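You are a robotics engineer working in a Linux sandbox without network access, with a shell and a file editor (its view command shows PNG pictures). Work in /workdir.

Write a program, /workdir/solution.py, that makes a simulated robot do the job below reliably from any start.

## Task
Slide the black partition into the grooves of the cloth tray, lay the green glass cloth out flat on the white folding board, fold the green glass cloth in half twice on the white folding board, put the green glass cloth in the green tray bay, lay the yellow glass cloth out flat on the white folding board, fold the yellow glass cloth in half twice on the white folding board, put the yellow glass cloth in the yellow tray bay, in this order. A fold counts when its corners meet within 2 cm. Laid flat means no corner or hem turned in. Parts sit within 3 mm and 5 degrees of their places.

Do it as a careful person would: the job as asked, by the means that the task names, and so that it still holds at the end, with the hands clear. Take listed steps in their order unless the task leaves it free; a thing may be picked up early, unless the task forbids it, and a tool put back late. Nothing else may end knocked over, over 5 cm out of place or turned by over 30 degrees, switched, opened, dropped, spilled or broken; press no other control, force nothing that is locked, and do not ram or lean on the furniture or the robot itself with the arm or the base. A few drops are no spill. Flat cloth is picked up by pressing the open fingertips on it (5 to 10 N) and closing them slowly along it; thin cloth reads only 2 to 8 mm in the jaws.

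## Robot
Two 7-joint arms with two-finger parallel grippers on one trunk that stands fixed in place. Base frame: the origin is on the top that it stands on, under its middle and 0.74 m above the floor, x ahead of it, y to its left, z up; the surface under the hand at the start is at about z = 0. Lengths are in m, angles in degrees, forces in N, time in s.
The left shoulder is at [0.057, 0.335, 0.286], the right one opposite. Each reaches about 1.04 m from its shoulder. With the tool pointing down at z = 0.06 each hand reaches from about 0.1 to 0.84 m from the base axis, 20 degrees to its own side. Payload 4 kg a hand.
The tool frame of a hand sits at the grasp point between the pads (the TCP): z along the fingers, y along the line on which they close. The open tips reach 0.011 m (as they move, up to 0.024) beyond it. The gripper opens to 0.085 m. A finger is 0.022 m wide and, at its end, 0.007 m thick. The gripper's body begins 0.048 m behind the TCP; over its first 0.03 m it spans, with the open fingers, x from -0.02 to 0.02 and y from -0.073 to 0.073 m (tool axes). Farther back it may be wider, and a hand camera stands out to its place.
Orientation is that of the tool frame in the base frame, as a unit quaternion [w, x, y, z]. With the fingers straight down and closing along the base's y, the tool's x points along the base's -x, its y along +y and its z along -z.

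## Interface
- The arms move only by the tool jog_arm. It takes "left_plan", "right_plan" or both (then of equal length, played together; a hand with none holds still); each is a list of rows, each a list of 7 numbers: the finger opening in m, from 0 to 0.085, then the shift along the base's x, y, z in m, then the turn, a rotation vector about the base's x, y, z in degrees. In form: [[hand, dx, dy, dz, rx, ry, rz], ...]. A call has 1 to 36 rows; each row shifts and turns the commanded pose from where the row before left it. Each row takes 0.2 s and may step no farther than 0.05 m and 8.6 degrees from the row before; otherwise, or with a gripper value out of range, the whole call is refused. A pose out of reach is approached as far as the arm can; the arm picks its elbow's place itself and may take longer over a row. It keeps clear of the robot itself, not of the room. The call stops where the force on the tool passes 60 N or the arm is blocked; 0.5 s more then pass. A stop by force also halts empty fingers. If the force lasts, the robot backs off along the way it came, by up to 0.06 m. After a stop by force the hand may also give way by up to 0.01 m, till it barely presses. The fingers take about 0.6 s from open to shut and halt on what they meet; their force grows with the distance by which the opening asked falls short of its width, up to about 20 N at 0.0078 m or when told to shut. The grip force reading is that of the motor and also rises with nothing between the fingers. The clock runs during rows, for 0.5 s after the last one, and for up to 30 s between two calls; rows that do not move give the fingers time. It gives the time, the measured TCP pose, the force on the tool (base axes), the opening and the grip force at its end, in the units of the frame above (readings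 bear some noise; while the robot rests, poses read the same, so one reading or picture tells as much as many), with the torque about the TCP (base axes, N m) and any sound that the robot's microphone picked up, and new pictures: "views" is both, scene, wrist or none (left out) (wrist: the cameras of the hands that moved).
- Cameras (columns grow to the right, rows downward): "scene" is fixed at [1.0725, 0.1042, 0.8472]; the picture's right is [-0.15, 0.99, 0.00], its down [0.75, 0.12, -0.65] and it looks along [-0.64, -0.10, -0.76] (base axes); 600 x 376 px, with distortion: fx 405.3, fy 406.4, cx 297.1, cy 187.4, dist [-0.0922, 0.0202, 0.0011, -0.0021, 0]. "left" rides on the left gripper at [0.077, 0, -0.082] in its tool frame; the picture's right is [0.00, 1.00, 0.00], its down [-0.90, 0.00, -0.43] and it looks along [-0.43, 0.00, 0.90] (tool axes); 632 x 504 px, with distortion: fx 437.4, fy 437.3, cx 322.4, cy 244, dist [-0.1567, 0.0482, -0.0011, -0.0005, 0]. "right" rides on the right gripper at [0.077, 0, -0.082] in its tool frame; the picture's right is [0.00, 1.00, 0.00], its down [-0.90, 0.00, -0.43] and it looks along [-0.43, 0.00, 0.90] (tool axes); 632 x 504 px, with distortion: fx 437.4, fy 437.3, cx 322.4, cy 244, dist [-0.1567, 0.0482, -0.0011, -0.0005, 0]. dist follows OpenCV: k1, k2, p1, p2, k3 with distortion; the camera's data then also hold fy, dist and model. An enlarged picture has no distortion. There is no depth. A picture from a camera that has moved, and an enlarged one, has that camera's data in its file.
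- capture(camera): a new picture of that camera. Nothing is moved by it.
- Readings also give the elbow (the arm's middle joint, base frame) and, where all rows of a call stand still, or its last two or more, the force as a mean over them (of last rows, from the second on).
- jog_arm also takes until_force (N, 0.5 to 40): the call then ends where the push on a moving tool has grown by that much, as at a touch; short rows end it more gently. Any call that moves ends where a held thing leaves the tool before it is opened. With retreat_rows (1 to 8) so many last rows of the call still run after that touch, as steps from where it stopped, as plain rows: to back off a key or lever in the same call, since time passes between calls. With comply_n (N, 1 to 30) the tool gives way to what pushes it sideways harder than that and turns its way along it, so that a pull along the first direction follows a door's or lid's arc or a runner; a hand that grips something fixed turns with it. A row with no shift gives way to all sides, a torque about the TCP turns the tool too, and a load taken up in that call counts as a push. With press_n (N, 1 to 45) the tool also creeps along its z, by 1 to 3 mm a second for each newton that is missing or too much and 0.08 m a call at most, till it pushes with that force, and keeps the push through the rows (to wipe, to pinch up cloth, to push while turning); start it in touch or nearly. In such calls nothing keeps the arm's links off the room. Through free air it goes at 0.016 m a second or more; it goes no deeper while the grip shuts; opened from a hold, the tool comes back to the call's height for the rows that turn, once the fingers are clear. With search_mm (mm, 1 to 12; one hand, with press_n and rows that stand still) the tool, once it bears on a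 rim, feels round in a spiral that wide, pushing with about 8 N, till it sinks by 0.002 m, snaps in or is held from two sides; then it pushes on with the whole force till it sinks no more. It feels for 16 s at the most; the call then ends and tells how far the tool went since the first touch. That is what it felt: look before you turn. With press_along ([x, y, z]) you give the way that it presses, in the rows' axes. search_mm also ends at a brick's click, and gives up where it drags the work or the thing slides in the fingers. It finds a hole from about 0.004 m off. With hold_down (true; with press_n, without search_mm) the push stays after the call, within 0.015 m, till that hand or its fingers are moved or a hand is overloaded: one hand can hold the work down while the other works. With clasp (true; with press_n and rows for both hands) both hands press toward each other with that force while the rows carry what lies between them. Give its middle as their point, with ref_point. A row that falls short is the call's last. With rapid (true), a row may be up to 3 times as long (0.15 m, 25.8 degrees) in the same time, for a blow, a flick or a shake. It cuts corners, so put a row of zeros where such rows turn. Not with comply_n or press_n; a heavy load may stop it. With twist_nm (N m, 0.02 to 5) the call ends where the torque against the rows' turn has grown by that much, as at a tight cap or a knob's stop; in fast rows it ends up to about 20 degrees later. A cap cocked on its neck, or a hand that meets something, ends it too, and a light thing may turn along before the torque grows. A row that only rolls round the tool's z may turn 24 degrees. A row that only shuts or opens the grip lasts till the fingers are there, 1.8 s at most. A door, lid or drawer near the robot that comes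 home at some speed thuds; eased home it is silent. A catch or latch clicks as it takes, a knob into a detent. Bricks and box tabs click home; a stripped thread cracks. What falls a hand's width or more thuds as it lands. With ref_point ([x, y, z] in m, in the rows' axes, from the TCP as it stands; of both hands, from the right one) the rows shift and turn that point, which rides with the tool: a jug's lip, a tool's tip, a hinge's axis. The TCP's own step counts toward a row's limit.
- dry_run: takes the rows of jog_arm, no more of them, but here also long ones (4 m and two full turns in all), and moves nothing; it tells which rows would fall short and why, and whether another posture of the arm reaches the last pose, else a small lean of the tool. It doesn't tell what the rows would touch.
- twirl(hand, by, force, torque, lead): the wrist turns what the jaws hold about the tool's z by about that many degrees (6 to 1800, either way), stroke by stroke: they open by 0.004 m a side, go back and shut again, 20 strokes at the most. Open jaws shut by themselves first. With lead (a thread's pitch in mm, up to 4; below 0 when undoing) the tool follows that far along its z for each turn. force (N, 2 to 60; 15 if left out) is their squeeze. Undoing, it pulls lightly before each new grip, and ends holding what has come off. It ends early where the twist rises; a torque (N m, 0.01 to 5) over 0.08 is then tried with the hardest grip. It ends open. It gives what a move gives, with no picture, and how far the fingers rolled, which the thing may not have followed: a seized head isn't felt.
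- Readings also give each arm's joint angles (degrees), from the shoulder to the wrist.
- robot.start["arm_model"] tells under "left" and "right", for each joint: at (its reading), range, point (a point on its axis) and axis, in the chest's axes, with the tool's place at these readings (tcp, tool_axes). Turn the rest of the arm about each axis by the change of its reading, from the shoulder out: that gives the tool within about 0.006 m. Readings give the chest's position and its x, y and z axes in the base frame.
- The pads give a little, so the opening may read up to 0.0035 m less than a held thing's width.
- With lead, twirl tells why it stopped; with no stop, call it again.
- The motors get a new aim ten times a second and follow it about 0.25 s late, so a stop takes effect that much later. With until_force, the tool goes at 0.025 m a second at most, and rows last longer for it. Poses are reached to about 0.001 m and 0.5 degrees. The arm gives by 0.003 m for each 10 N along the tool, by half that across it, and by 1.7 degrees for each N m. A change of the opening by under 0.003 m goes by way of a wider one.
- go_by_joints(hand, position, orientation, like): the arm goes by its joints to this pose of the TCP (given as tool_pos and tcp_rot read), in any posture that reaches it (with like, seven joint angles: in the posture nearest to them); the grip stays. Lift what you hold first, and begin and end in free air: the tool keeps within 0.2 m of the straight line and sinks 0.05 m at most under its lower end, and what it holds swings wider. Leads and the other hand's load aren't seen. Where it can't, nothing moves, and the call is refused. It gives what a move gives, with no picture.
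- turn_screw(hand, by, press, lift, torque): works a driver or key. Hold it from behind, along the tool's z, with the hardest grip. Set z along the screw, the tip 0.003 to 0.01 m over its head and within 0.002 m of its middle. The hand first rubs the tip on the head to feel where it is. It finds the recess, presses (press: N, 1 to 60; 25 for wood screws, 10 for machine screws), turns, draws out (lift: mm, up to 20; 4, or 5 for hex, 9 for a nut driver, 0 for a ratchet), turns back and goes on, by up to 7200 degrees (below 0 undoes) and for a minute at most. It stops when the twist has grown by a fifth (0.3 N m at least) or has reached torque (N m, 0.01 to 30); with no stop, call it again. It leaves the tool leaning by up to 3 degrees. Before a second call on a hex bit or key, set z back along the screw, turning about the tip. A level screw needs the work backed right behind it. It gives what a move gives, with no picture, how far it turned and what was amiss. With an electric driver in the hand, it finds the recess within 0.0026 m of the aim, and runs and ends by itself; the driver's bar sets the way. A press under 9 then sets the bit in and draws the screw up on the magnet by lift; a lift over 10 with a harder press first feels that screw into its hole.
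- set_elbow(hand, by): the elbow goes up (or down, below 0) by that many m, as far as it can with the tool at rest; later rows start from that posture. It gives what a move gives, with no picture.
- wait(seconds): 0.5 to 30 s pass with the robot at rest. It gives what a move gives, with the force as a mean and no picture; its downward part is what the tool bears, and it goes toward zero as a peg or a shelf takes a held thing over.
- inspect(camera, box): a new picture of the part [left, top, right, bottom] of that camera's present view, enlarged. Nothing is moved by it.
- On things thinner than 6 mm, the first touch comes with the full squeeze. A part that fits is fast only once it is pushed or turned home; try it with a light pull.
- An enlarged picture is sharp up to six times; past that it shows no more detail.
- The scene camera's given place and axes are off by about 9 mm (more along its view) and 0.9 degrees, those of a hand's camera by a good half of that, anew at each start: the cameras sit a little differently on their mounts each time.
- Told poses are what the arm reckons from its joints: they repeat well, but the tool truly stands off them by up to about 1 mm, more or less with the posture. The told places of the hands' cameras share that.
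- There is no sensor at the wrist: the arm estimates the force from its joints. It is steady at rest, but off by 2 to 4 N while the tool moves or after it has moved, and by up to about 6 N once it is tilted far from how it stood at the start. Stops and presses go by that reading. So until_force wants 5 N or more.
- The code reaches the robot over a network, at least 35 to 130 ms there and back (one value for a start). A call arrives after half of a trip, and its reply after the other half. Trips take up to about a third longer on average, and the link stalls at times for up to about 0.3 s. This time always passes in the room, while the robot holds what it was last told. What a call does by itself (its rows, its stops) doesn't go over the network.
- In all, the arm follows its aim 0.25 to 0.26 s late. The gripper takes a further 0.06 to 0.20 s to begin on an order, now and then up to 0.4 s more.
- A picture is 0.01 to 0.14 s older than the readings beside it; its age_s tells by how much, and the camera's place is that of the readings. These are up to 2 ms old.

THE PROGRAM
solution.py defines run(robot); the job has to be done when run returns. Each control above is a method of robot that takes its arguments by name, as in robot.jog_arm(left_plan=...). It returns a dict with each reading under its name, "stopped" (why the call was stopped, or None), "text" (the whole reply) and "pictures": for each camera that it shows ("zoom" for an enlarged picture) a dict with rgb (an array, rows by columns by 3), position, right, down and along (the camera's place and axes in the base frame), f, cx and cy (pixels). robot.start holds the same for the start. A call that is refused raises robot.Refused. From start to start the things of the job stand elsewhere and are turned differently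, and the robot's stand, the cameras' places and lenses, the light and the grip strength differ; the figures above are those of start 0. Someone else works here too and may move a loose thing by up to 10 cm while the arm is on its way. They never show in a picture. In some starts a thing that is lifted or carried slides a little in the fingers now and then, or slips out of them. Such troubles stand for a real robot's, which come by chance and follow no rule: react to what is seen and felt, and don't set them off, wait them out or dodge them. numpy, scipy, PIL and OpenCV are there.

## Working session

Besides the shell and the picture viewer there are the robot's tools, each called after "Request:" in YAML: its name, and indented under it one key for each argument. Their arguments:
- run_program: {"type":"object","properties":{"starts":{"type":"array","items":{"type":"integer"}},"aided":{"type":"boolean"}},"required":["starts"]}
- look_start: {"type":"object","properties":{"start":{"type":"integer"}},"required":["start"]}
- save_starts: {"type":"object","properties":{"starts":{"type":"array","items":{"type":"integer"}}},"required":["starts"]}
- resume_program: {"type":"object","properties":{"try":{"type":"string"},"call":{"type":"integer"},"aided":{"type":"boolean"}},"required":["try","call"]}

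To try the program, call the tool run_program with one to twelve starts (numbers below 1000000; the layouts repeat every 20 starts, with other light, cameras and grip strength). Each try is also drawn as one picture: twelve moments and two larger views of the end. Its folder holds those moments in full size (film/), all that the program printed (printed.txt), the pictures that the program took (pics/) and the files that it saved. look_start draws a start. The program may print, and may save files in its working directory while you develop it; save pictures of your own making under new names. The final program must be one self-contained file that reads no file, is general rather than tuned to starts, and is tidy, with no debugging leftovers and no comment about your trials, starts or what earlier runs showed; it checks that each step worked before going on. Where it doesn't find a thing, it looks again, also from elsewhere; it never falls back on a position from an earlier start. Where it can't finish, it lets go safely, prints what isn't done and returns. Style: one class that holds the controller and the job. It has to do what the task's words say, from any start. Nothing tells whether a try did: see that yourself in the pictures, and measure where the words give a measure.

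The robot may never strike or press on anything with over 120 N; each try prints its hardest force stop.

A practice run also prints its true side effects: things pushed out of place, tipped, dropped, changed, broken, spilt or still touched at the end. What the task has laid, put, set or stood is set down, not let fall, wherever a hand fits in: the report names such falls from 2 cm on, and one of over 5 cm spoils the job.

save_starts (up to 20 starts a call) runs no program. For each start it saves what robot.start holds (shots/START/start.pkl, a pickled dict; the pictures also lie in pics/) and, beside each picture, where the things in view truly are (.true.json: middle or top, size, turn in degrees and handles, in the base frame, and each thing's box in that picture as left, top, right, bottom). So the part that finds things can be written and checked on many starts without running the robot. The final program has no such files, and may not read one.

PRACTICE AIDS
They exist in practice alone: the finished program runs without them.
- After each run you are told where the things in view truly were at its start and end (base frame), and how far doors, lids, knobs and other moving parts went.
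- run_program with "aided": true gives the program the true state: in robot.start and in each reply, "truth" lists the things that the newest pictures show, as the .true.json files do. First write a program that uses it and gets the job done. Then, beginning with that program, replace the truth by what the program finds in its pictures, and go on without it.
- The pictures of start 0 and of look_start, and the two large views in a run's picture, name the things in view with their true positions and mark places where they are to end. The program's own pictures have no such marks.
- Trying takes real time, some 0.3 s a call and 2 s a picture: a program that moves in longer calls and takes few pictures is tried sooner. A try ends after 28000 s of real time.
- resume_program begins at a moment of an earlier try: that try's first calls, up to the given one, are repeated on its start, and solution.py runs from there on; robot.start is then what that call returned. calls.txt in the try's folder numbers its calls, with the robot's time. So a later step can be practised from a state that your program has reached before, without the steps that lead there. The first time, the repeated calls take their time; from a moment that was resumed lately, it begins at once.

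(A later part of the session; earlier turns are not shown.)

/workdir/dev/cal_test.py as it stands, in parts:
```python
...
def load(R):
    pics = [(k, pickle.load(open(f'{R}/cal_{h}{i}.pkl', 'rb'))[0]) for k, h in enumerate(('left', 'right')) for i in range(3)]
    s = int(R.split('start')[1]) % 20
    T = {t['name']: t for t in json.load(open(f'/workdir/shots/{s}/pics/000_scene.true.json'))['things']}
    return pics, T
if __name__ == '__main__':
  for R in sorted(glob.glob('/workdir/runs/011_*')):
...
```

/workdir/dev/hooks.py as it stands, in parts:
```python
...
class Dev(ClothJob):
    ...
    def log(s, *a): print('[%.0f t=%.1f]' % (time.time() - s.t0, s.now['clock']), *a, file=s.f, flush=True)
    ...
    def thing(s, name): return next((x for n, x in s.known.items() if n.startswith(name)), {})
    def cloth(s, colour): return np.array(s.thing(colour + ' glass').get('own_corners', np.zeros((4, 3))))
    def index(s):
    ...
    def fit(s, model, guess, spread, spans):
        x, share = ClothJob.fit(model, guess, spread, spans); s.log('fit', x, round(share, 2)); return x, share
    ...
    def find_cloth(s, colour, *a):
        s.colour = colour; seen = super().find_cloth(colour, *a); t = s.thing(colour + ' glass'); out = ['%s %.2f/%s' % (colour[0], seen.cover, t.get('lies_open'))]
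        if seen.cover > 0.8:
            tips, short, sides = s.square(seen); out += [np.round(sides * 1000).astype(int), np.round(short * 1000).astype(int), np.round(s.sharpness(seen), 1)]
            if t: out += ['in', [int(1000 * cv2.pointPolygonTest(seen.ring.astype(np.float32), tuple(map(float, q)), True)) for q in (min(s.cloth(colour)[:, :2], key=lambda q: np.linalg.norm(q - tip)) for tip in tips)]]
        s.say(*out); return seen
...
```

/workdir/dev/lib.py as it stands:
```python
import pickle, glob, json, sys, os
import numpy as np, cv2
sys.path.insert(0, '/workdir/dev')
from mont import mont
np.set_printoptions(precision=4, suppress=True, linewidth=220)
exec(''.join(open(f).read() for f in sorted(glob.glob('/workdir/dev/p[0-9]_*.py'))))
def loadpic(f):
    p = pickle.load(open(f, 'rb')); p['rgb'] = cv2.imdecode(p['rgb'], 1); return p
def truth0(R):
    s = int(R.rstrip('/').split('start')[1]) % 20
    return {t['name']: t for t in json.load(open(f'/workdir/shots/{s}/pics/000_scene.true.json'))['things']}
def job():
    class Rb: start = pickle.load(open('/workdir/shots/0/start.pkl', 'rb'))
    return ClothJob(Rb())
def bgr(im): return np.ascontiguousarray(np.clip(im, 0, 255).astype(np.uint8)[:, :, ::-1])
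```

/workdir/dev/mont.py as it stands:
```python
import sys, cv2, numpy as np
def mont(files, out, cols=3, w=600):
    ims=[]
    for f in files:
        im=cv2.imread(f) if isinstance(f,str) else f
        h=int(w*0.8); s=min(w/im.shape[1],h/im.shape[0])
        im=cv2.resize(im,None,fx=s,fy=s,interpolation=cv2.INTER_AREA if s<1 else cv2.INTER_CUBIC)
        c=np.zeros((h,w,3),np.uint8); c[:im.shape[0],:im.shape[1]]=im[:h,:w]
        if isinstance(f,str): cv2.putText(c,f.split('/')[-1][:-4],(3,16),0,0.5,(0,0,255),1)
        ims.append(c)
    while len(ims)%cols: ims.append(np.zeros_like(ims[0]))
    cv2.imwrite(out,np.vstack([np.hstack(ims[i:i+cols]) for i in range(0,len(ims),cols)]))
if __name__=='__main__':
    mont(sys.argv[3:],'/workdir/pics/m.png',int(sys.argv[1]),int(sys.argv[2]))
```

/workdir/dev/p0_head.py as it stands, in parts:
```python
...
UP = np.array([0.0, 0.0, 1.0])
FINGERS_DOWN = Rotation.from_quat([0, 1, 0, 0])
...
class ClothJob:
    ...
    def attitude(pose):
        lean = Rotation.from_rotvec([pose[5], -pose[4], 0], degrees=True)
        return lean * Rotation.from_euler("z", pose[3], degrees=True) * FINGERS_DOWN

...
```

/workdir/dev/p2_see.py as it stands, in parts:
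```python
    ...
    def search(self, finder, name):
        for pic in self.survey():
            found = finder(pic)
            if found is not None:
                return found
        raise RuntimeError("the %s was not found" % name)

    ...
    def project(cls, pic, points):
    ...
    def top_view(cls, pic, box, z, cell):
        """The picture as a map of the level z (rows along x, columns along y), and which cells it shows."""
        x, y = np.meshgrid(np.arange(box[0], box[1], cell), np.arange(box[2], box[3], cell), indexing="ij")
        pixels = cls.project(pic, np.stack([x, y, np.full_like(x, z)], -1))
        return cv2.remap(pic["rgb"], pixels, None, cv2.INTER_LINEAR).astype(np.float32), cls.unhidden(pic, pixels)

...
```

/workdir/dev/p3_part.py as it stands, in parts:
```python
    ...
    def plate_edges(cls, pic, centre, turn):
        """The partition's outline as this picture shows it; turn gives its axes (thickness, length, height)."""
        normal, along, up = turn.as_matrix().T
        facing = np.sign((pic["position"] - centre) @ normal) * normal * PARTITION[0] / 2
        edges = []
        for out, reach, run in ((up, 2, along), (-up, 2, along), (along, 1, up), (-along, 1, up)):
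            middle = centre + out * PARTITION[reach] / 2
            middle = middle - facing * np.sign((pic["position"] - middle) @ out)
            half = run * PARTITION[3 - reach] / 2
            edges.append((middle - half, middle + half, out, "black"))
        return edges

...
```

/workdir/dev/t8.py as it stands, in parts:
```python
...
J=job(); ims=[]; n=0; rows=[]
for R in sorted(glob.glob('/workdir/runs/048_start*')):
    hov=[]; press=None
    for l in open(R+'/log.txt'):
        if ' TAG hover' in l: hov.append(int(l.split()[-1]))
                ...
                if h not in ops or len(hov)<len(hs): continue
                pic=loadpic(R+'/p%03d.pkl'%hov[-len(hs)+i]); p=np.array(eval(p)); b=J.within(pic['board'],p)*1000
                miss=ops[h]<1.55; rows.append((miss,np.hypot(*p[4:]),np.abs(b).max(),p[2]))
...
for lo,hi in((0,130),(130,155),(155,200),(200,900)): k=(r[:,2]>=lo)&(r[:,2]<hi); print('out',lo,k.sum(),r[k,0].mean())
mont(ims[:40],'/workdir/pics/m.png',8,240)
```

```bash
cd /workdir/dev; cat > t9.py <<'E'
from lib import *
J = job(); ims = []
for R in sorted(glob.glob('/workdir/runs/04[89]_start*')):
    for l in open(R + '/log.txt'):
        if ' TAG close' not in l: continue
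        p = loadpic(R + '/p%03d.pkl' % int(l.split()[-1]))
        cl = [t for t in p['truth'] if 'glass' in t['name'] and t.get('lies_open', 1) < 0.33 and np.ptp(np.array(t['own_corners']), axis=0).max() < 0.04 and t['centre'][1] < 0.3 and t['centre'][1] > -0.05]
        if not cl: continue
        q = np.array(cl[0]['own_corners']); c = q.mean(0)
        box = (c[0] - 0.06, c[0] + 0.03, c[1] - 0.06, c[1] + 0.03); cell = 0.00025
        im = J.top_view(p, box, c[2], cell)[0]
        im = bgr((im - 30) * 1.3)
        for k in np.argsort(q[:, 2]):
            px = J.project(p, q[k]); 
            ray = q[k] - p['position']; w = p['position'] + ray * (c[2] - p['position'][2]) / ray[2]
            xy = (int((w[1] - box[2]) / cell), int((w[0] - box[0]) / cell))
            cv2.circle(im, xy, 3, (255, 0, 255), -1); cv2.putText(im, '%d' % (1000 * q[k, 2]), (xy[0] + 5, xy[1]), 0, 0.45, (255, 0, 255), 1)
        cv2.putText(im, R[-3:], (3, 22), 0, 0.7, (0, 0, 255), 2); ims.append(im)
mont(ims, '/workdir/pics/m.png', 4, 1440)
E
python3 t9.py
```

```text
(no output)
```

View /workdir/pics/m.png

```text
read_image /workdir/pics/m.png failed: ret.returncode=1, ret.stderr=b'convert: the picture is 5760x3456 pixels; each side may be at most 4096\n'
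```

```bash
cd /workdir/dev; sed -i 's/4, 1440)/5, 330)/' t9.py; python3 t9.py
```

```text
(no output)
```

View /workdir/pics/m.png

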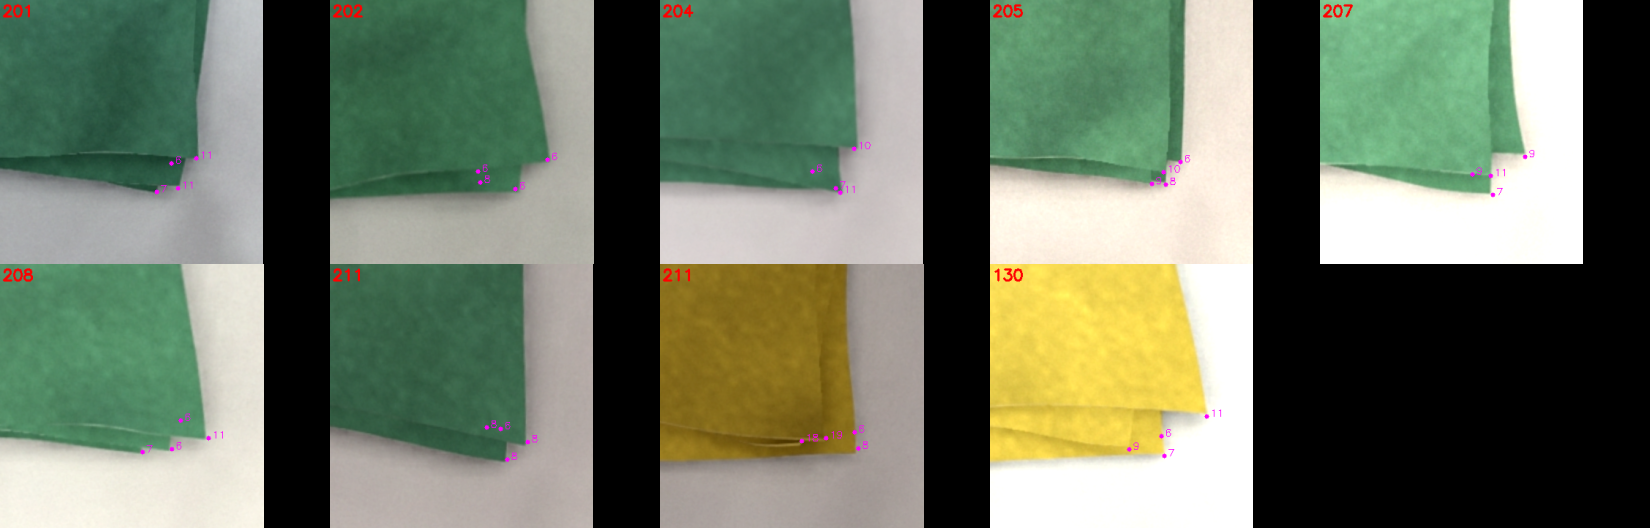

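```bash
cd /workdir/dev; for r in 203 206 216 200 201 202 204 205 207 208 211 129; do echo "== $r"; grep -E "^\S+ t=\S+ fit \[ *-?[0-9.e-]+ +-?[0-9.e-]+ +-?[0-9.e-]+ *\]" /workdir/runs/048_start$r/log.txt | awk '{t=$2; gsub(/[t=\]]/,"",t); if (t+0<240) print}' | grep -vE "\[ *0\.[3-6]" | cut -c1-90 | head -9; done; grep -B1 -A0 "SAY slid" /workdir/runs/048_start203/log.txt | grep until -A0 | cut -c1-200; grep "until_force': 10" /workdir/runs/048_start20[0123]/log.txt | cut -c20-230
```

```text
== 203
[217 t=83.6] fit [0.0031 0.0041 0.1386] 0.53
[249 t=99.5] fit [-0.0003  0.0011 -7.6487] 0.51
[280 t=116.2] fit [ 0.0002 -0.0015  7.9164] 0.53
[313 t=132.9] fit [-0.0001  0.0022 -9.4956] 0.5
[404 t=181.3] fit [0.003  0.0062 0.1996] 0.49
[443 t=198.5] fit [-0.0019  0.0048 11.1325] 0.6
[477 t=210.6] fit [ 0.0003 -0.0001  0.0383] 0.6
[510 t=222.7] fit [ 0.0006 -0.0001 -0.1238] 0.6
== 206
[223 t=90.6] fit [0.0021 0.0059 0.1453] 0.5
== 216
[224 t=99.6] fit [-0.0011 -0.0003 -0.4532] 0.54
== 200
[269 t=98.7] fit [0.0003 0.0001 0.1075] 0.75
== 201
[181 t=84.1] fit [0.0003 0.0001 0.3164] 0.74
== 202
[208 t=86.3] fit [ 0.0006  0.0015 -0.2785] 0.82
== 204
[193 t=88.3] fit [-0.0002 -0.0008  0.0526] 0.89
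== 205
[190 t=88.4] fit [-0.0009  0.0008 -0.0759] 0.75
== 207
[324 t=145.6] fit [ 0.0018  0.0026 -0.1031] 0.5
== 208
[198 t=81.0] fit [ 0.0008  0.0015 -0.1017] 0.75
== 211
[210 t=86.6] fit [-0.0002 -0.0142  0.2396] 0.94
== 129
[226 t=102.3] fit [-0.0001  0.0003 -0.0909] 0.75
[677 t=295.2]   jog 8 {'until_force': 10} ('l', [0.515, 0.414, 0.058, 90.081, -0.081, -0.081], 'F', [0.5, -0.3, 0.5], 'o', 0.0026, 'T', [0.13, 0.12, -0.12], 'j', [-19, 40, -13, 101, 13, 40, 88], 'el',
tart200/log.txt:[285 t=106.5]   jog 8 {'until_force': 10} ('l', [0.52, 0.415, 0.057, 90.0, 0.162, 0.0], 'F', [-1.1, 0.3, 7.0], 'o', 0.0028, 'T', [0.08, 0.03, -0.07], 'j', [-36, 48, -41, 99, 41, 48, 65], 'el', [0
tart201/log.txt:[197 t=91.9]   jog 8 {'until_force': 10} ('l', [0.52, 0.415, 0.057, 89.838, 0.162, -0.0], 'F', [0.9, 0.7, 7.0], 'o', 0.0028, 'T', [-0.12, 0.32, 0.06], 'j', [-27, 43, -26, 100, 26, 42, 77], 'el', 
tart202/log.txt:[224 t=94.3]   jog 8 {'until_force': 10} ('l', [0.521, 0.416, 0.056, 89.838, 0.162, -0.0], 'F', [-0.6, -1.3, 5.1], 'o', 0.0029, 'T', [0.09, 0.1, 0.1], 'j', [-26, 42, -23, 100, 24, 42, 79], 'el', 
tart203/log.txt:[233 t=91.0]   jog 8 {'until_force': 10} ('l', [0.52, 0.412, 0.073, 89.919, 0.162, -0.324], 'F', [-0.1, 0.7, 1.2], 'o', 0.0026, 'T', [-0.08, 0.1, -0.09], 'j', [-37, 46, -44, 99, 40, 50, 65], 'el'
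tart203/log.txt:[264 t=106.9]   jog 8 {'until_force': 10} ('l', [0.519, 0.409, 0.071, 90.244, -0.097, 7.703], 'F', [-0.5, -1.2, 0.2], 'o', 0.0026, 'T', [0.17, 0.06, 0.13], 'j', [-29, 44, -38, 100, 45, 51, 57], '
tart203/log.txt:[296 t=124.5]   jog 8 {'until_force': 10} ('l', [0.52, 0.409, 0.072, 90.162, 0.163, -0.486], 'F', [-2.1, -0.2, 1.6], 'o', 0.0026, 'T', [0.02, -0.28, -0.02], 'j', [-36, 46, -43, 99, 39, 50, 65], '
tart203/log.txt:[331 t=139.9]   jog 8 {'until_force': 10} ('l', [0.515, 0.409, 0.082, 89.268, 0.387, 9.733], 'F', [0.7, -0.5, 0.0], 'o', 0.0033, 'T', [0.12, -0.02, -0.01], 'j', [-27, 42, -37, 102, 45, 52, 56], '
tart203/log.txt:[421 t=189.3]   jog 8 {'until_force': 10} ('l', [0.509, 0.408, 0.068, 89.838, -0.081, 0.243], 'F', [0.4, -0.7, 0.1], 'o', 0.0033, 'T', [0.3, 0.09, 0.08], 'j', [-19, 38, -13, 102, 13, 40, 88], 'el
tart203/log.txt:[530 t=229.7]   jog 8 {'until_force': 10} ('l', [0.509, 0.408, 0.072, 89.593, -0.203, -11.364], 'F', [-1.2, 0.4, 2.3], 'o', 0.0033, 'T', [0.09, 0.03, -0.15], 'j', [-31, 41, -21, 99, 4, 44, 101], 
tart203/log.txt:[677 t=295.2]   jog 8 {'until_force': 10} ('l', [0.515, 0.414, 0.058, 90.081, -0.081, -0.081], 'F', [0.5, -0.3, 0.5], 'o', 0.0026, 'T', [0.13, 0.12, -0.12], 'j', [-19, 40, -13, 101, 13, 40, 88], 
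```

```bash
cd /workdir/dev; cat > t10.py <<'E'
from lib import *
import re
J = job(); ims = []; cases = []
for R in sorted(glob.glob('/workdir/runs/048_start*')) + sorted(glob.glob('/workdir/runs/038_start*')):
    last = None
    for l in open(R + '/log.txt'):
        if '  pic ' in l: last = l.split()[-2:]
        m = re.search(r'fit \[([^\]]*)\] (\S+)', l)
        if m and len(m.group(1).split()) == 3 and last and last[1] == 'right' and abs(float(m.group(1).split()[0])) < 0.05:
            cases.append((R, int(last[0]), m.group(1), m.group(2)))
pickle.dump(cases, open('holdcases.pkl', 'wb')); print(len(cases))
if __name__ == '__main__':
  for R, n, x, share in cases:
    if float(share) > 0.62 and '204' not in R or R.endswith('203') and n > 24: continue
    p = loadpic(R + '/p%03d.pkl' % n); im = bgr(np.clip(p['rgb'] * 1.6, 0, 255))
    t = [t for t in p['truth'] if t['name'].startswith('part')]
    print(R[-12:], n, x, share, t and t[0], p['poses']['left'])
    cv2.putText(im, R[-3:] + ' ' + share, (3, 22), 0, 0.7, (0, 0, 255), 2); ims.append(im)
  mont(ims[-6:], '/workdir/pics/m.png', 3, 560)
E
python3 t10.py | cut -c1-260
```

```text
31
048_start203 23 0.0031 0.0041 0.1386 0.53 {'name': 'partition', 'centre': [0.536, 0.136, 0.071], 'size': [0.19, 0.003, 0.06], 'yaw': 90.0, 'tilt': 0, 'foot_top_z': [0.04, 0.101]} [ 0.5356  0.1346  0.0945 90.     -0.3242  0.1621]
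048_start204 24 -0.0002 -0.0008  0.0526 0.89 {'name': 'partition', 'centre': [0.535, 0.135, 0.072], 'size': [0.19, 0.003, 0.06], 'yaw': 90.0, 'tilt': 0, 'foot_top_z': [0.042, 0.102]} [ 0.5347  0.136   0.0947 89.8379  0.1621 -0.0002]
048_start206 24 0.0021 0.0059 0.1453 0.5 {'name': 'partition', 'centre': [0.485, 0.184, 0.071], 'size': [0.19, 0.003, 0.06], 'yaw': 90.0, 'tilt': 0, 'foot_top_z': [0.041, 0.101]} [ 0.484   0.1842  0.0946 90.081   0.      0.    ]
048_start207 39  0.0018  0.0026 -0.1031 0.5 {'name': 'partition', 'centre': [0.536, 0.135, 0.072], 'size': [0.19, 0.003, 0.06], 'yaw': 90.0, 'tilt': 1, 'foot_top_z': [0.042, 0.103]} [ 0.5354  0.1352  0.0954 90.      0.1621 -0.3242]
048_start216 25 -0.0011 -0.0003 -0.4532 0.54 {'name': 'partition', 'centre': [0.435, 0.185, 0.072], 'size': [0.19, 0.003, 0.06], 'yaw': 90.0, 'tilt': 0, 'foot_top_z': [0.042, 0.102]} [ 0.4345  0.1849  0.0949 90.1621 -0.0002  0.1621]
038_start125 23  0.0004  0.0009 -0.014  0.6 {'name': 'partition', 'centre': [0.435, 0.185, 0.071], 'size': [0.19, 0.003, 0.06], 'yaw': 90.0, 'tilt': 0, 'foot_top_z': [0.04, 0.102]} [ 0.4345  0.1839  0.0947 89.919  -0.0001 -0.162 ]
038_start127 23  0.0018  0.0028 -0.0012 0.5 {'name': 'partition', 'centre': [0.536, 0.136, 0.071], 'size': [0.19, 0.003, 0.06], 'yaw': 90.0, 'tilt': 0, 'foot_top_z': [0.041, 0.102]} [ 0.5356  0.1343  0.0942 90.     -0.081  -0.081 ]
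038_start128 23 0.0007 0.0014 0.3277 0.62 {'name': 'partition', 'centre': [0.536, 0.136, 0.073], 'size': [0.19, 0.003, 0.06], 'yaw': 90.0, 'tilt': 0, 'foot_top_z': [0.042, 0.103]} [ 0.5361  0.1363  0.0947 89.5951 -0.0807  0.0813]
```

View /workdir/pics/m.png

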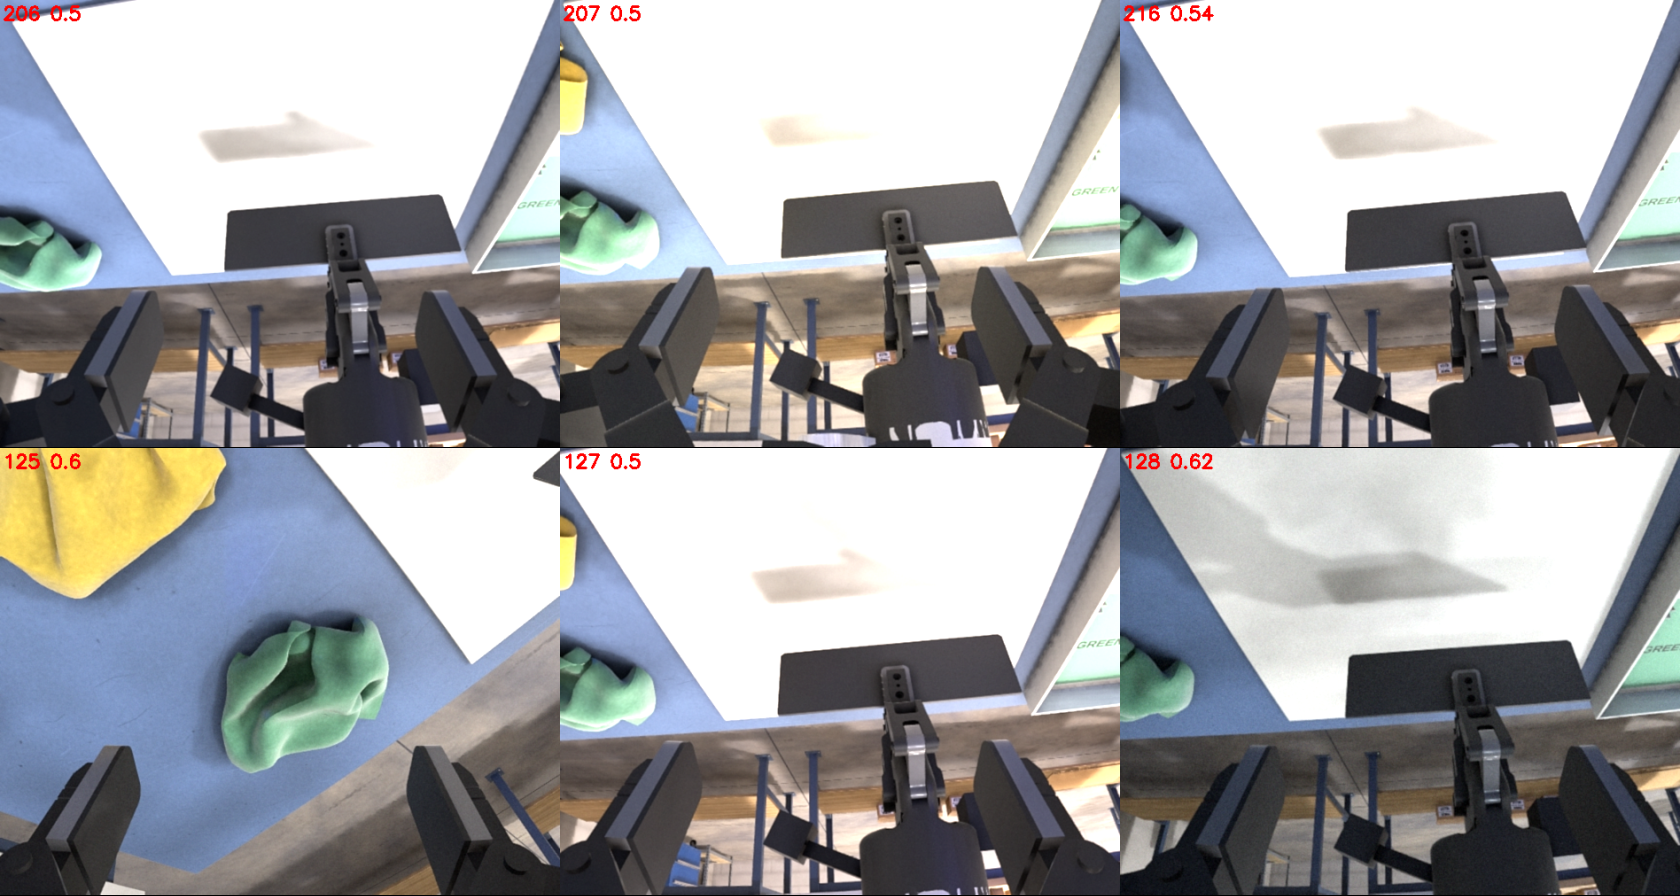

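```bash
cd /workdir/dev; cat > t11.py <<'E'
from lib import *
J = job()
for R, n, x0, share0 in pickle.load(open('holdcases.pkl', 'rb')):
    pic = loadpic(R + '/p%03d.pkl' % n); t = [t for t in pic['truth'] if t['name'].startswith('part')]
    if not t or t[0]['tilt'] > 2: continue
    tool = pic['poses']['left']; att = J.attitude(tool); turn = att * FINGERS_DOWN.inv() * Rotation.from_euler("z", -90, degrees=True)
    centre = tool[:3] + att.apply([0, 0, 0.023]); along, up = turn.apply([0, 1, 0]), att.apply(-UP); normal = turn.apply([1, 0, 0])
    out = []
    for mode in range(3):
        def model(x):
            c = centre + x[0] * along + x[1] * up + x[4] * normal
            return [(pic, [(a + x[3] * o, b + x[3] * o, o, k) for a, b, o, k in J.plate_edges(pic, c, turn * Rotation.from_euler('x', x[2], degrees=True))])]
        x, share = J.fit(model, np.zeros(5), np.array([0.02, 0.02, 15, 0.003 if mode else 1e-6, 0.004 if mode == 2 else 1e-6]), (0.02, 0.008, 0.003))
        tr = np.array(t[0]['centre']) - centre
        out.append('%5.1f %5.1f %4.1f b%4.1f d%4.1f s%.2f' % (1000 * (x[0] - tr @ along), 1000 * (x[1] - tr @ up), x[2], 1000 * x[3], 1000 * x[4], share))
    print(R[-3:], n, '%4.1f' % (1000 * tr @ along), ' | '.join(out))
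E
python3 t11.py
```

```text
129 25 -0.9   0.9   0.0 -0.1 b-0.0 d 0.0 s0.75 |   0.8  -0.3 -0.1 b-0.3 d-0.0 s0.75 |   0.2   1.7 -0.1 b-1.7 d-4.1 s0.96
200 24 -0.3   1.0   0.1  0.0 b-0.0 d 0.0 s0.75 |   0.9  -0.4  0.0 b-0.5 d-0.0 s0.91 |   0.5   1.5 -0.1 b-1.6 d-3.6 s0.96
201 24  1.0   0.1   0.2  0.4 b-0.0 d 0.0 s0.74 |   0.0  -0.4  0.5 b-0.4 d-0.0 s0.86 |  -0.4   1.6  0.3 b-1.5 d-3.5 s0.96
202 24 -1.0   1.1   1.6 -0.0 b-0.0 d 0.0 s0.78 |   0.5   0.7 -0.0 b-0.8 d-0.0 s0.93 |   0.2   2.2 -0.2 b-1.7 d-2.9 s0.95
203 23  1.3   0.3   4.4  0.1 b-0.0 d 0.0 s0.51 |  -1.8   2.7  0.2 b-2.0 d 0.0 s0.78 |  -1.3   0.2  0.1 b-0.3 d 4.8 s0.95
203 29  1.3  -0.0   3.9  1.1 b-0.0 d 0.0 s0.51 |  -2.0   2.4  1.1 b-1.9 d 0.0 s0.84 |  -1.7   0.3  0.8 b-0.7 d 3.6 s0.96
203 43  1.5   0.7   4.6  0.3 b-0.0 d 0.0 s0.52 |  -1.3   3.3  0.1 b-1.9 d 0.0 s0.97 |  -1.1   1.7  0.1 b-1.2 d 2.3 s0.98
203 67  2.2  -0.0   4.4  0.3 b-0.0 d 0.0 s0.50 |  -2.1   2.6  0.3 b-2.0 d 0.0 s0.79 |  -1.7   0.2  0.3 b-0.4 d 4.6 s0.96
204 24 -1.0   0.9  -0.4  0.0 b 0.0 d-0.0 s0.89 |   1.1  -0.1 -0.1 b 0.3 d-0.0 s0.81 |   0.5   2.0 -0.2 b-1.1 d-4.1 s0.95
205 24  0.7   0.0   0.7 -0.2 b-0.0 d 0.0 s0.75 |  -0.0   0.3 -0.2 b-0.3 d-0.0 s0.80 |  -0.5   2.3 -0.2 b-1.6 d-3.9 s0.96
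206 24 -0.2   2.1   6.0  0.1 b-0.0 d 0.0 s0.50 |  -0.2   4.1  0.2 b-2.2 d 0.0 s0.93 |   0.1   2.3  0.1 b-1.2 d 3.2 s0.98
207 39 -0.1   1.5   3.0 -0.1 b-0.0 d 0.0 s0.50 |   0.5   1.9 -0.2 b-1.1 d-0.0 s0.96 |   0.5   2.2 -0.2 b-1.3 d-0.4 s0.96
208 24  1.0   0.2   2.0 -0.1 b-0.0 d 0.0 s0.57 |  -0.4   0.9 -0.2 b-1.0 d-0.0 s0.96 |  -0.6   2.0 -0.2 b-1.4 d-1.5 s0.96
211 24  1.6  -1.2   0.6  0.3 b-0.0 d 0.0 s0.93 |  -1.3   0.4  0.1 b-0.4 d-0.0 s0.95 |  -1.4   1.0  0.1 b-0.7 d-0.8 s0.98
216 25  0.0  -0.0  -0.6 -0.6 b 0.0 d-0.0 s0.76 |   0.5   0.0 -0.6 b 0.6 d-0.0 s0.75 |  -0.4   2.9 -0.6 b-1.6 d-6.3 s0.96
120 23 -0.6  -1.7  -1.5  0.0 b 0.0 d-0.0 s0.83 |  -1.2  -0.9 -0.0 b 0.5 d-0.0 s0.75 |  -1.8   1.9 -0.2 b-1.5 d-6.0 s0.96
121 23  0.9  -0.7   0.1  0.1 b-0.0 d 0.0 s0.84 |  -0.8  -0.3  0.1 b-0.3 d-0.0 s0.92 |  -1.1   1.3 -0.1 b-1.2 d-3.0 s0.96
122 23 -0.4   1.1   0.1  0.0 b-0.0 d 0.0 s0.75 |   1.1  -0.1  0.0 b-0.2 d-0.0 s0.76 |   0.7   1.8 -0.0 b-1.5 d-3.9 s0.96
123 23  0.8  -0.8   1.4 -0.3 b-0.0 d 0.0 s0.79 |  -1.0   0.6 -0.3 b-0.6 d-0.0 s0.95 |  -1.3   2.2 -0.4 b-1.4 d-2.7 s0.96
124 23  0.1   0.2   1.5 -0.1 b-0.0 d 0.0 s0.76 |  -0.3   0.6 -0.2 b-0.8 d-0.0 s0.96 |  -0.6   2.0 -0.2 b-1.5 d-2.2 s0.96
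125 23  1.2  -0.0   1.3 -0.0 b-0.0 d-0.0 s0.60 |  -0.1   1.3 -0.0 b-0.0 d-0.0 s0.60 |  -0.1   1.3 -0.0 b-0.0 d-0.0 s0.60
126 23 -0.4   1.2  -0.3 -0.2 b-0.0 d 0.0 s0.83 |   1.2  -0.6 -0.2 b-0.2 d-0.0 s0.92 |   0.8   1.3 -0.3 b-1.3 d-3.4 s0.96
127 23  1.7   0.6   3.6  0.1 b-0.0 d 0.0 s0.50 |  -0.7   2.3 -0.0 b-1.4 d-0.0 s0.96 |  -0.7   2.6 -0.0 b-1.5 d-0.4 s0.96
128 23 -0.3   1.3  -0.0  0.4 b-0.0 d 0.0 s0.61 |   0.6  -1.1  0.4 b-1.0 d-0.0 s0.96 |   0.3   0.5  0.2 b-1.8 d-2.8 s0.94
130 23  0.5  -0.6   0.6 -0.3 b-0.0 d 0.0 s0.76 |  -0.7   0.4 -0.2 b-0.2 d-0.0 s0.80 |  -1.2   2.4 -0.4 b-1.6 d-4.2 s0.96
131 23 -0.1   0.5  -0.6 -0.3 b-0.0 d-0.0 s0.77 |   0.5  -0.7 -0.3 b-0.1 d-0.0 s0.78 |   0.1   1.3 -0.4 b-1.6 d-4.4 s0.96
```

```bash
cd /workdir/dev; for f in /workdir/runs/048_start*/log.txt /workdir/runs/038_start*/log.txt; do grep -B3 "SAY partition True" $f | grep " fit " | tail -1 | sed "s|^|${f: -11:3} |" | cut -c1-110; done; awk '/t=295.2/,/t=301/' /workdir/runs/048_start203/log.txt | cut -c1-150 | head -20; grep -A3 "fit \[ *0.5306" /workdir/runs/048_start203/log.txt | cut -c1-150; awk '/t=266/,/t=295.2/' /workdir/runs/048_start203/log.txt | grep -E "fit|SAY" | cut -c1-150
```

```text
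129 [251 t=117.5] fit [ 0.4686  0.4166 -0.1397  0.034   0.      0.    ] 0.75
200 [295 t=113.3] fit [0.5198 0.4144 0.0029 0.034  0.     0.    ] 0.7
201 [209 t=98.8] fit [ 0.5194  0.4158 -0.2902  0.034   0.      0.    ] 0.77
202 [235 t=101.4] fit [ 0.5205  0.4164 -0.1101  0.034   0.      0.    ] 0.64
203 [691 t=301.9] fit [ 0.5123  0.4167 -0.0232  0.034  -0.     -0.    ] 0.46
204 [220 t=104.1] fit [ 0.5195  0.4194 -0.0471  0.034   0.     -0.    ] 0.67
205 [217 t=102.8] fit [ 0.4197  0.4662 -0.3197  0.034   0.      0.    ] 0.76
206 [250 t=105.4] fit [ 0.4683  0.4627 -0.7128  0.034   0.      0.    ] 0.66
207 [353 t=161.3] fit [ 0.5214  0.4117 -0.3158  0.034   0.      0.    ] 0.66
208 [225 t=95.5] fit [ 0.5203  0.4146 -0.1087  0.034   0.      0.    ] 0.67
211 [238 t=102.0] fit [ 0.5205  0.4651 -0.3639  0.034   0.     -0.    ] 0.68
216 [247 t=114.2] fit [0.4189 0.4662 0.1332 0.034  0.     0.    ] 0.67
120 [162 t=88.3] fit [0.52   0.4178 0.2281 0.034  0.     0.    ] 0.7
121 [163 t=88.2] fit [ 0.5195  0.4154 -0.1213  0.034   0.     -0.    ] 0.77
122 [158 t=92.1] fit [ 0.5195  0.4149 -0.1581  0.034   0.      0.    ] 0.71
123 [162 t=89.2] fit [ 0.5197  0.4135 -0.2383  0.034   0.      0.    ] 0.72
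124 [173 t=90.6] fit [0.5197 0.4153 0.3104 0.034  0.     0.    ] 0.73
125 [172 t=95.4] fit [ 0.4191  0.4649 -0.2874  0.034   0.      0.    ] 0.69
126 [166 t=94.5] fit [0.4709 0.4654 0.1291 0.034  0.     0.    ] 0.69
127 [174 t=91.6] fit [ 0.5218  0.4128 -0.1313  0.034   0.      0.    ] 0.68
128 [174 t=90.9] fit [ 0.5209  0.4159 -0.0507  0.034   0.     -0.    ] 0.67
130 [172 t=91.0] fit [ 0.4695  0.4155 -0.28    0.034   0.      0.    ] 0.67
131 [172 t=102.8] fit [ 0.5177  0.4649 -0.2049  0.034   0.      0.    ] 0.66
[677 t=295.2] NOTE ["stopped in row 8 (left hand): the force on the tool changed by as much as was asked; the commanded pose now lies on the row's lin
[677 t=295.2]   jog 8 {'until_force': 10} ('l', [0.515, 0.414, 0.058, 90.081, -0.081, -0.081], 'F', [0.5, -0.3, 0.5], 'o', 0.0026, 'T', [0.13, 0.12, -
[677 t=295.2] SAY slid True 0.0026
[679 t=296.6]   jog 2 {} ('l', [0.515, 0.413, 0.058, 90.081, -0.081, -0.081], 'F', [-0.2, -1.6, 1.3], 'o', 0.03, 'T', [0.16, -0.04, 0.04], 'j', [-19, 
[681 t=297.8]   jog 3 {} ('l', [0.514, 0.413, 0.128, 90.081, 0.0, -0.162], 'F', [-0.5, -0.6, -0.7], 'o', 0.03, 'T', [0.06, 0.1, -0.03], 'j', [-21, 33,
[685 t=300.4]   jog 10 {'rapid': True} ('l', [0.577, 0.447, 0.179, 180.115, 0.0, -0.115], 'F', [-0.9, 0.7, -0.2], 'o', 0.0851, 'T', [-0.07, 0.02, -0.0
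[687 t=300.4]   pic 70 left
[689 t=301.9]   jog 4 {'rapid': True} ('l', [0.533, 0.386, 0.178, 180.573, 0.001, -0.229], 'F', [0.6, -0.1, 1.0], 'o', 0.0851, 'T', [0.0, 0.16, -0.06]
[616 t=266.8] fit [0.5306 0.4156 0.0863 0.034  0.     0.    ] 0.69
[617 t=266.8] fit [  0.5516   0.4204   6.0772   0.0389 139.7002 -13.7878] 0.35
[617 t=266.8] SAY plate [0.5306 0.4156 0.0863] standing 0.69 [0.531, 0.417, 0.034]
[622 t=271.0]   jog 10 {'rapid': True} ('l', [0.56, 0.416, 0.12, 90.0, 0.0, 0.162], 'F', [-0.7, -0.9, 0.4], 'o', 0.0505, 'T', [0.05, -0.04, 0.04], 'j'
[616 t=266.8] fit [0.5306 0.4156 0.0863 0.034  0.     0.    ] 0.69
[617 t=266.8] fit [  0.5516   0.4204   6.0772   0.0389 139.7002 -13.7878] 0.35
[617 t=266.8] SAY plate [0.5306 0.4156 0.0863] standing 0.69 [0.531, 0.417, 0.034]
[655 t=286.5] fit [0.0031 0.0016 0.3156] 0.56
[657 t=286.5] fit [0.5085 0.4161 0.2914] 0.54
[669 t=291.4] fit [0.5154 0.4165 0.3216] 0.75
```

```bash
cd /workdir/dev; cat > t12.py <<'E'
from lib import *
J = job(); ims = []
for R in sorted(glob.glob('/workdir/runs/04[89]_start*')):
    L = open(R + '/log.txt').read().split('\n')
    for i, l in enumerate(L):
        if 'SAY on wall' not in l: continue
        n = [x for x in L[:i] if 'TAG hung' in x][-2].split()[-1]
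        p = loadpic(R + '/p%03d.pkl' % int(n)); im = bgr(p['rgb'])
        cv2.putText(im, R[-3:], (3, 22), 0, 0.7, (0, 0, 255), 2); ims.append(im)
mont(ims, '/workdir/pics/m.png', 3, 480)
E
python3 t12.py
```

```text
(no output)
```

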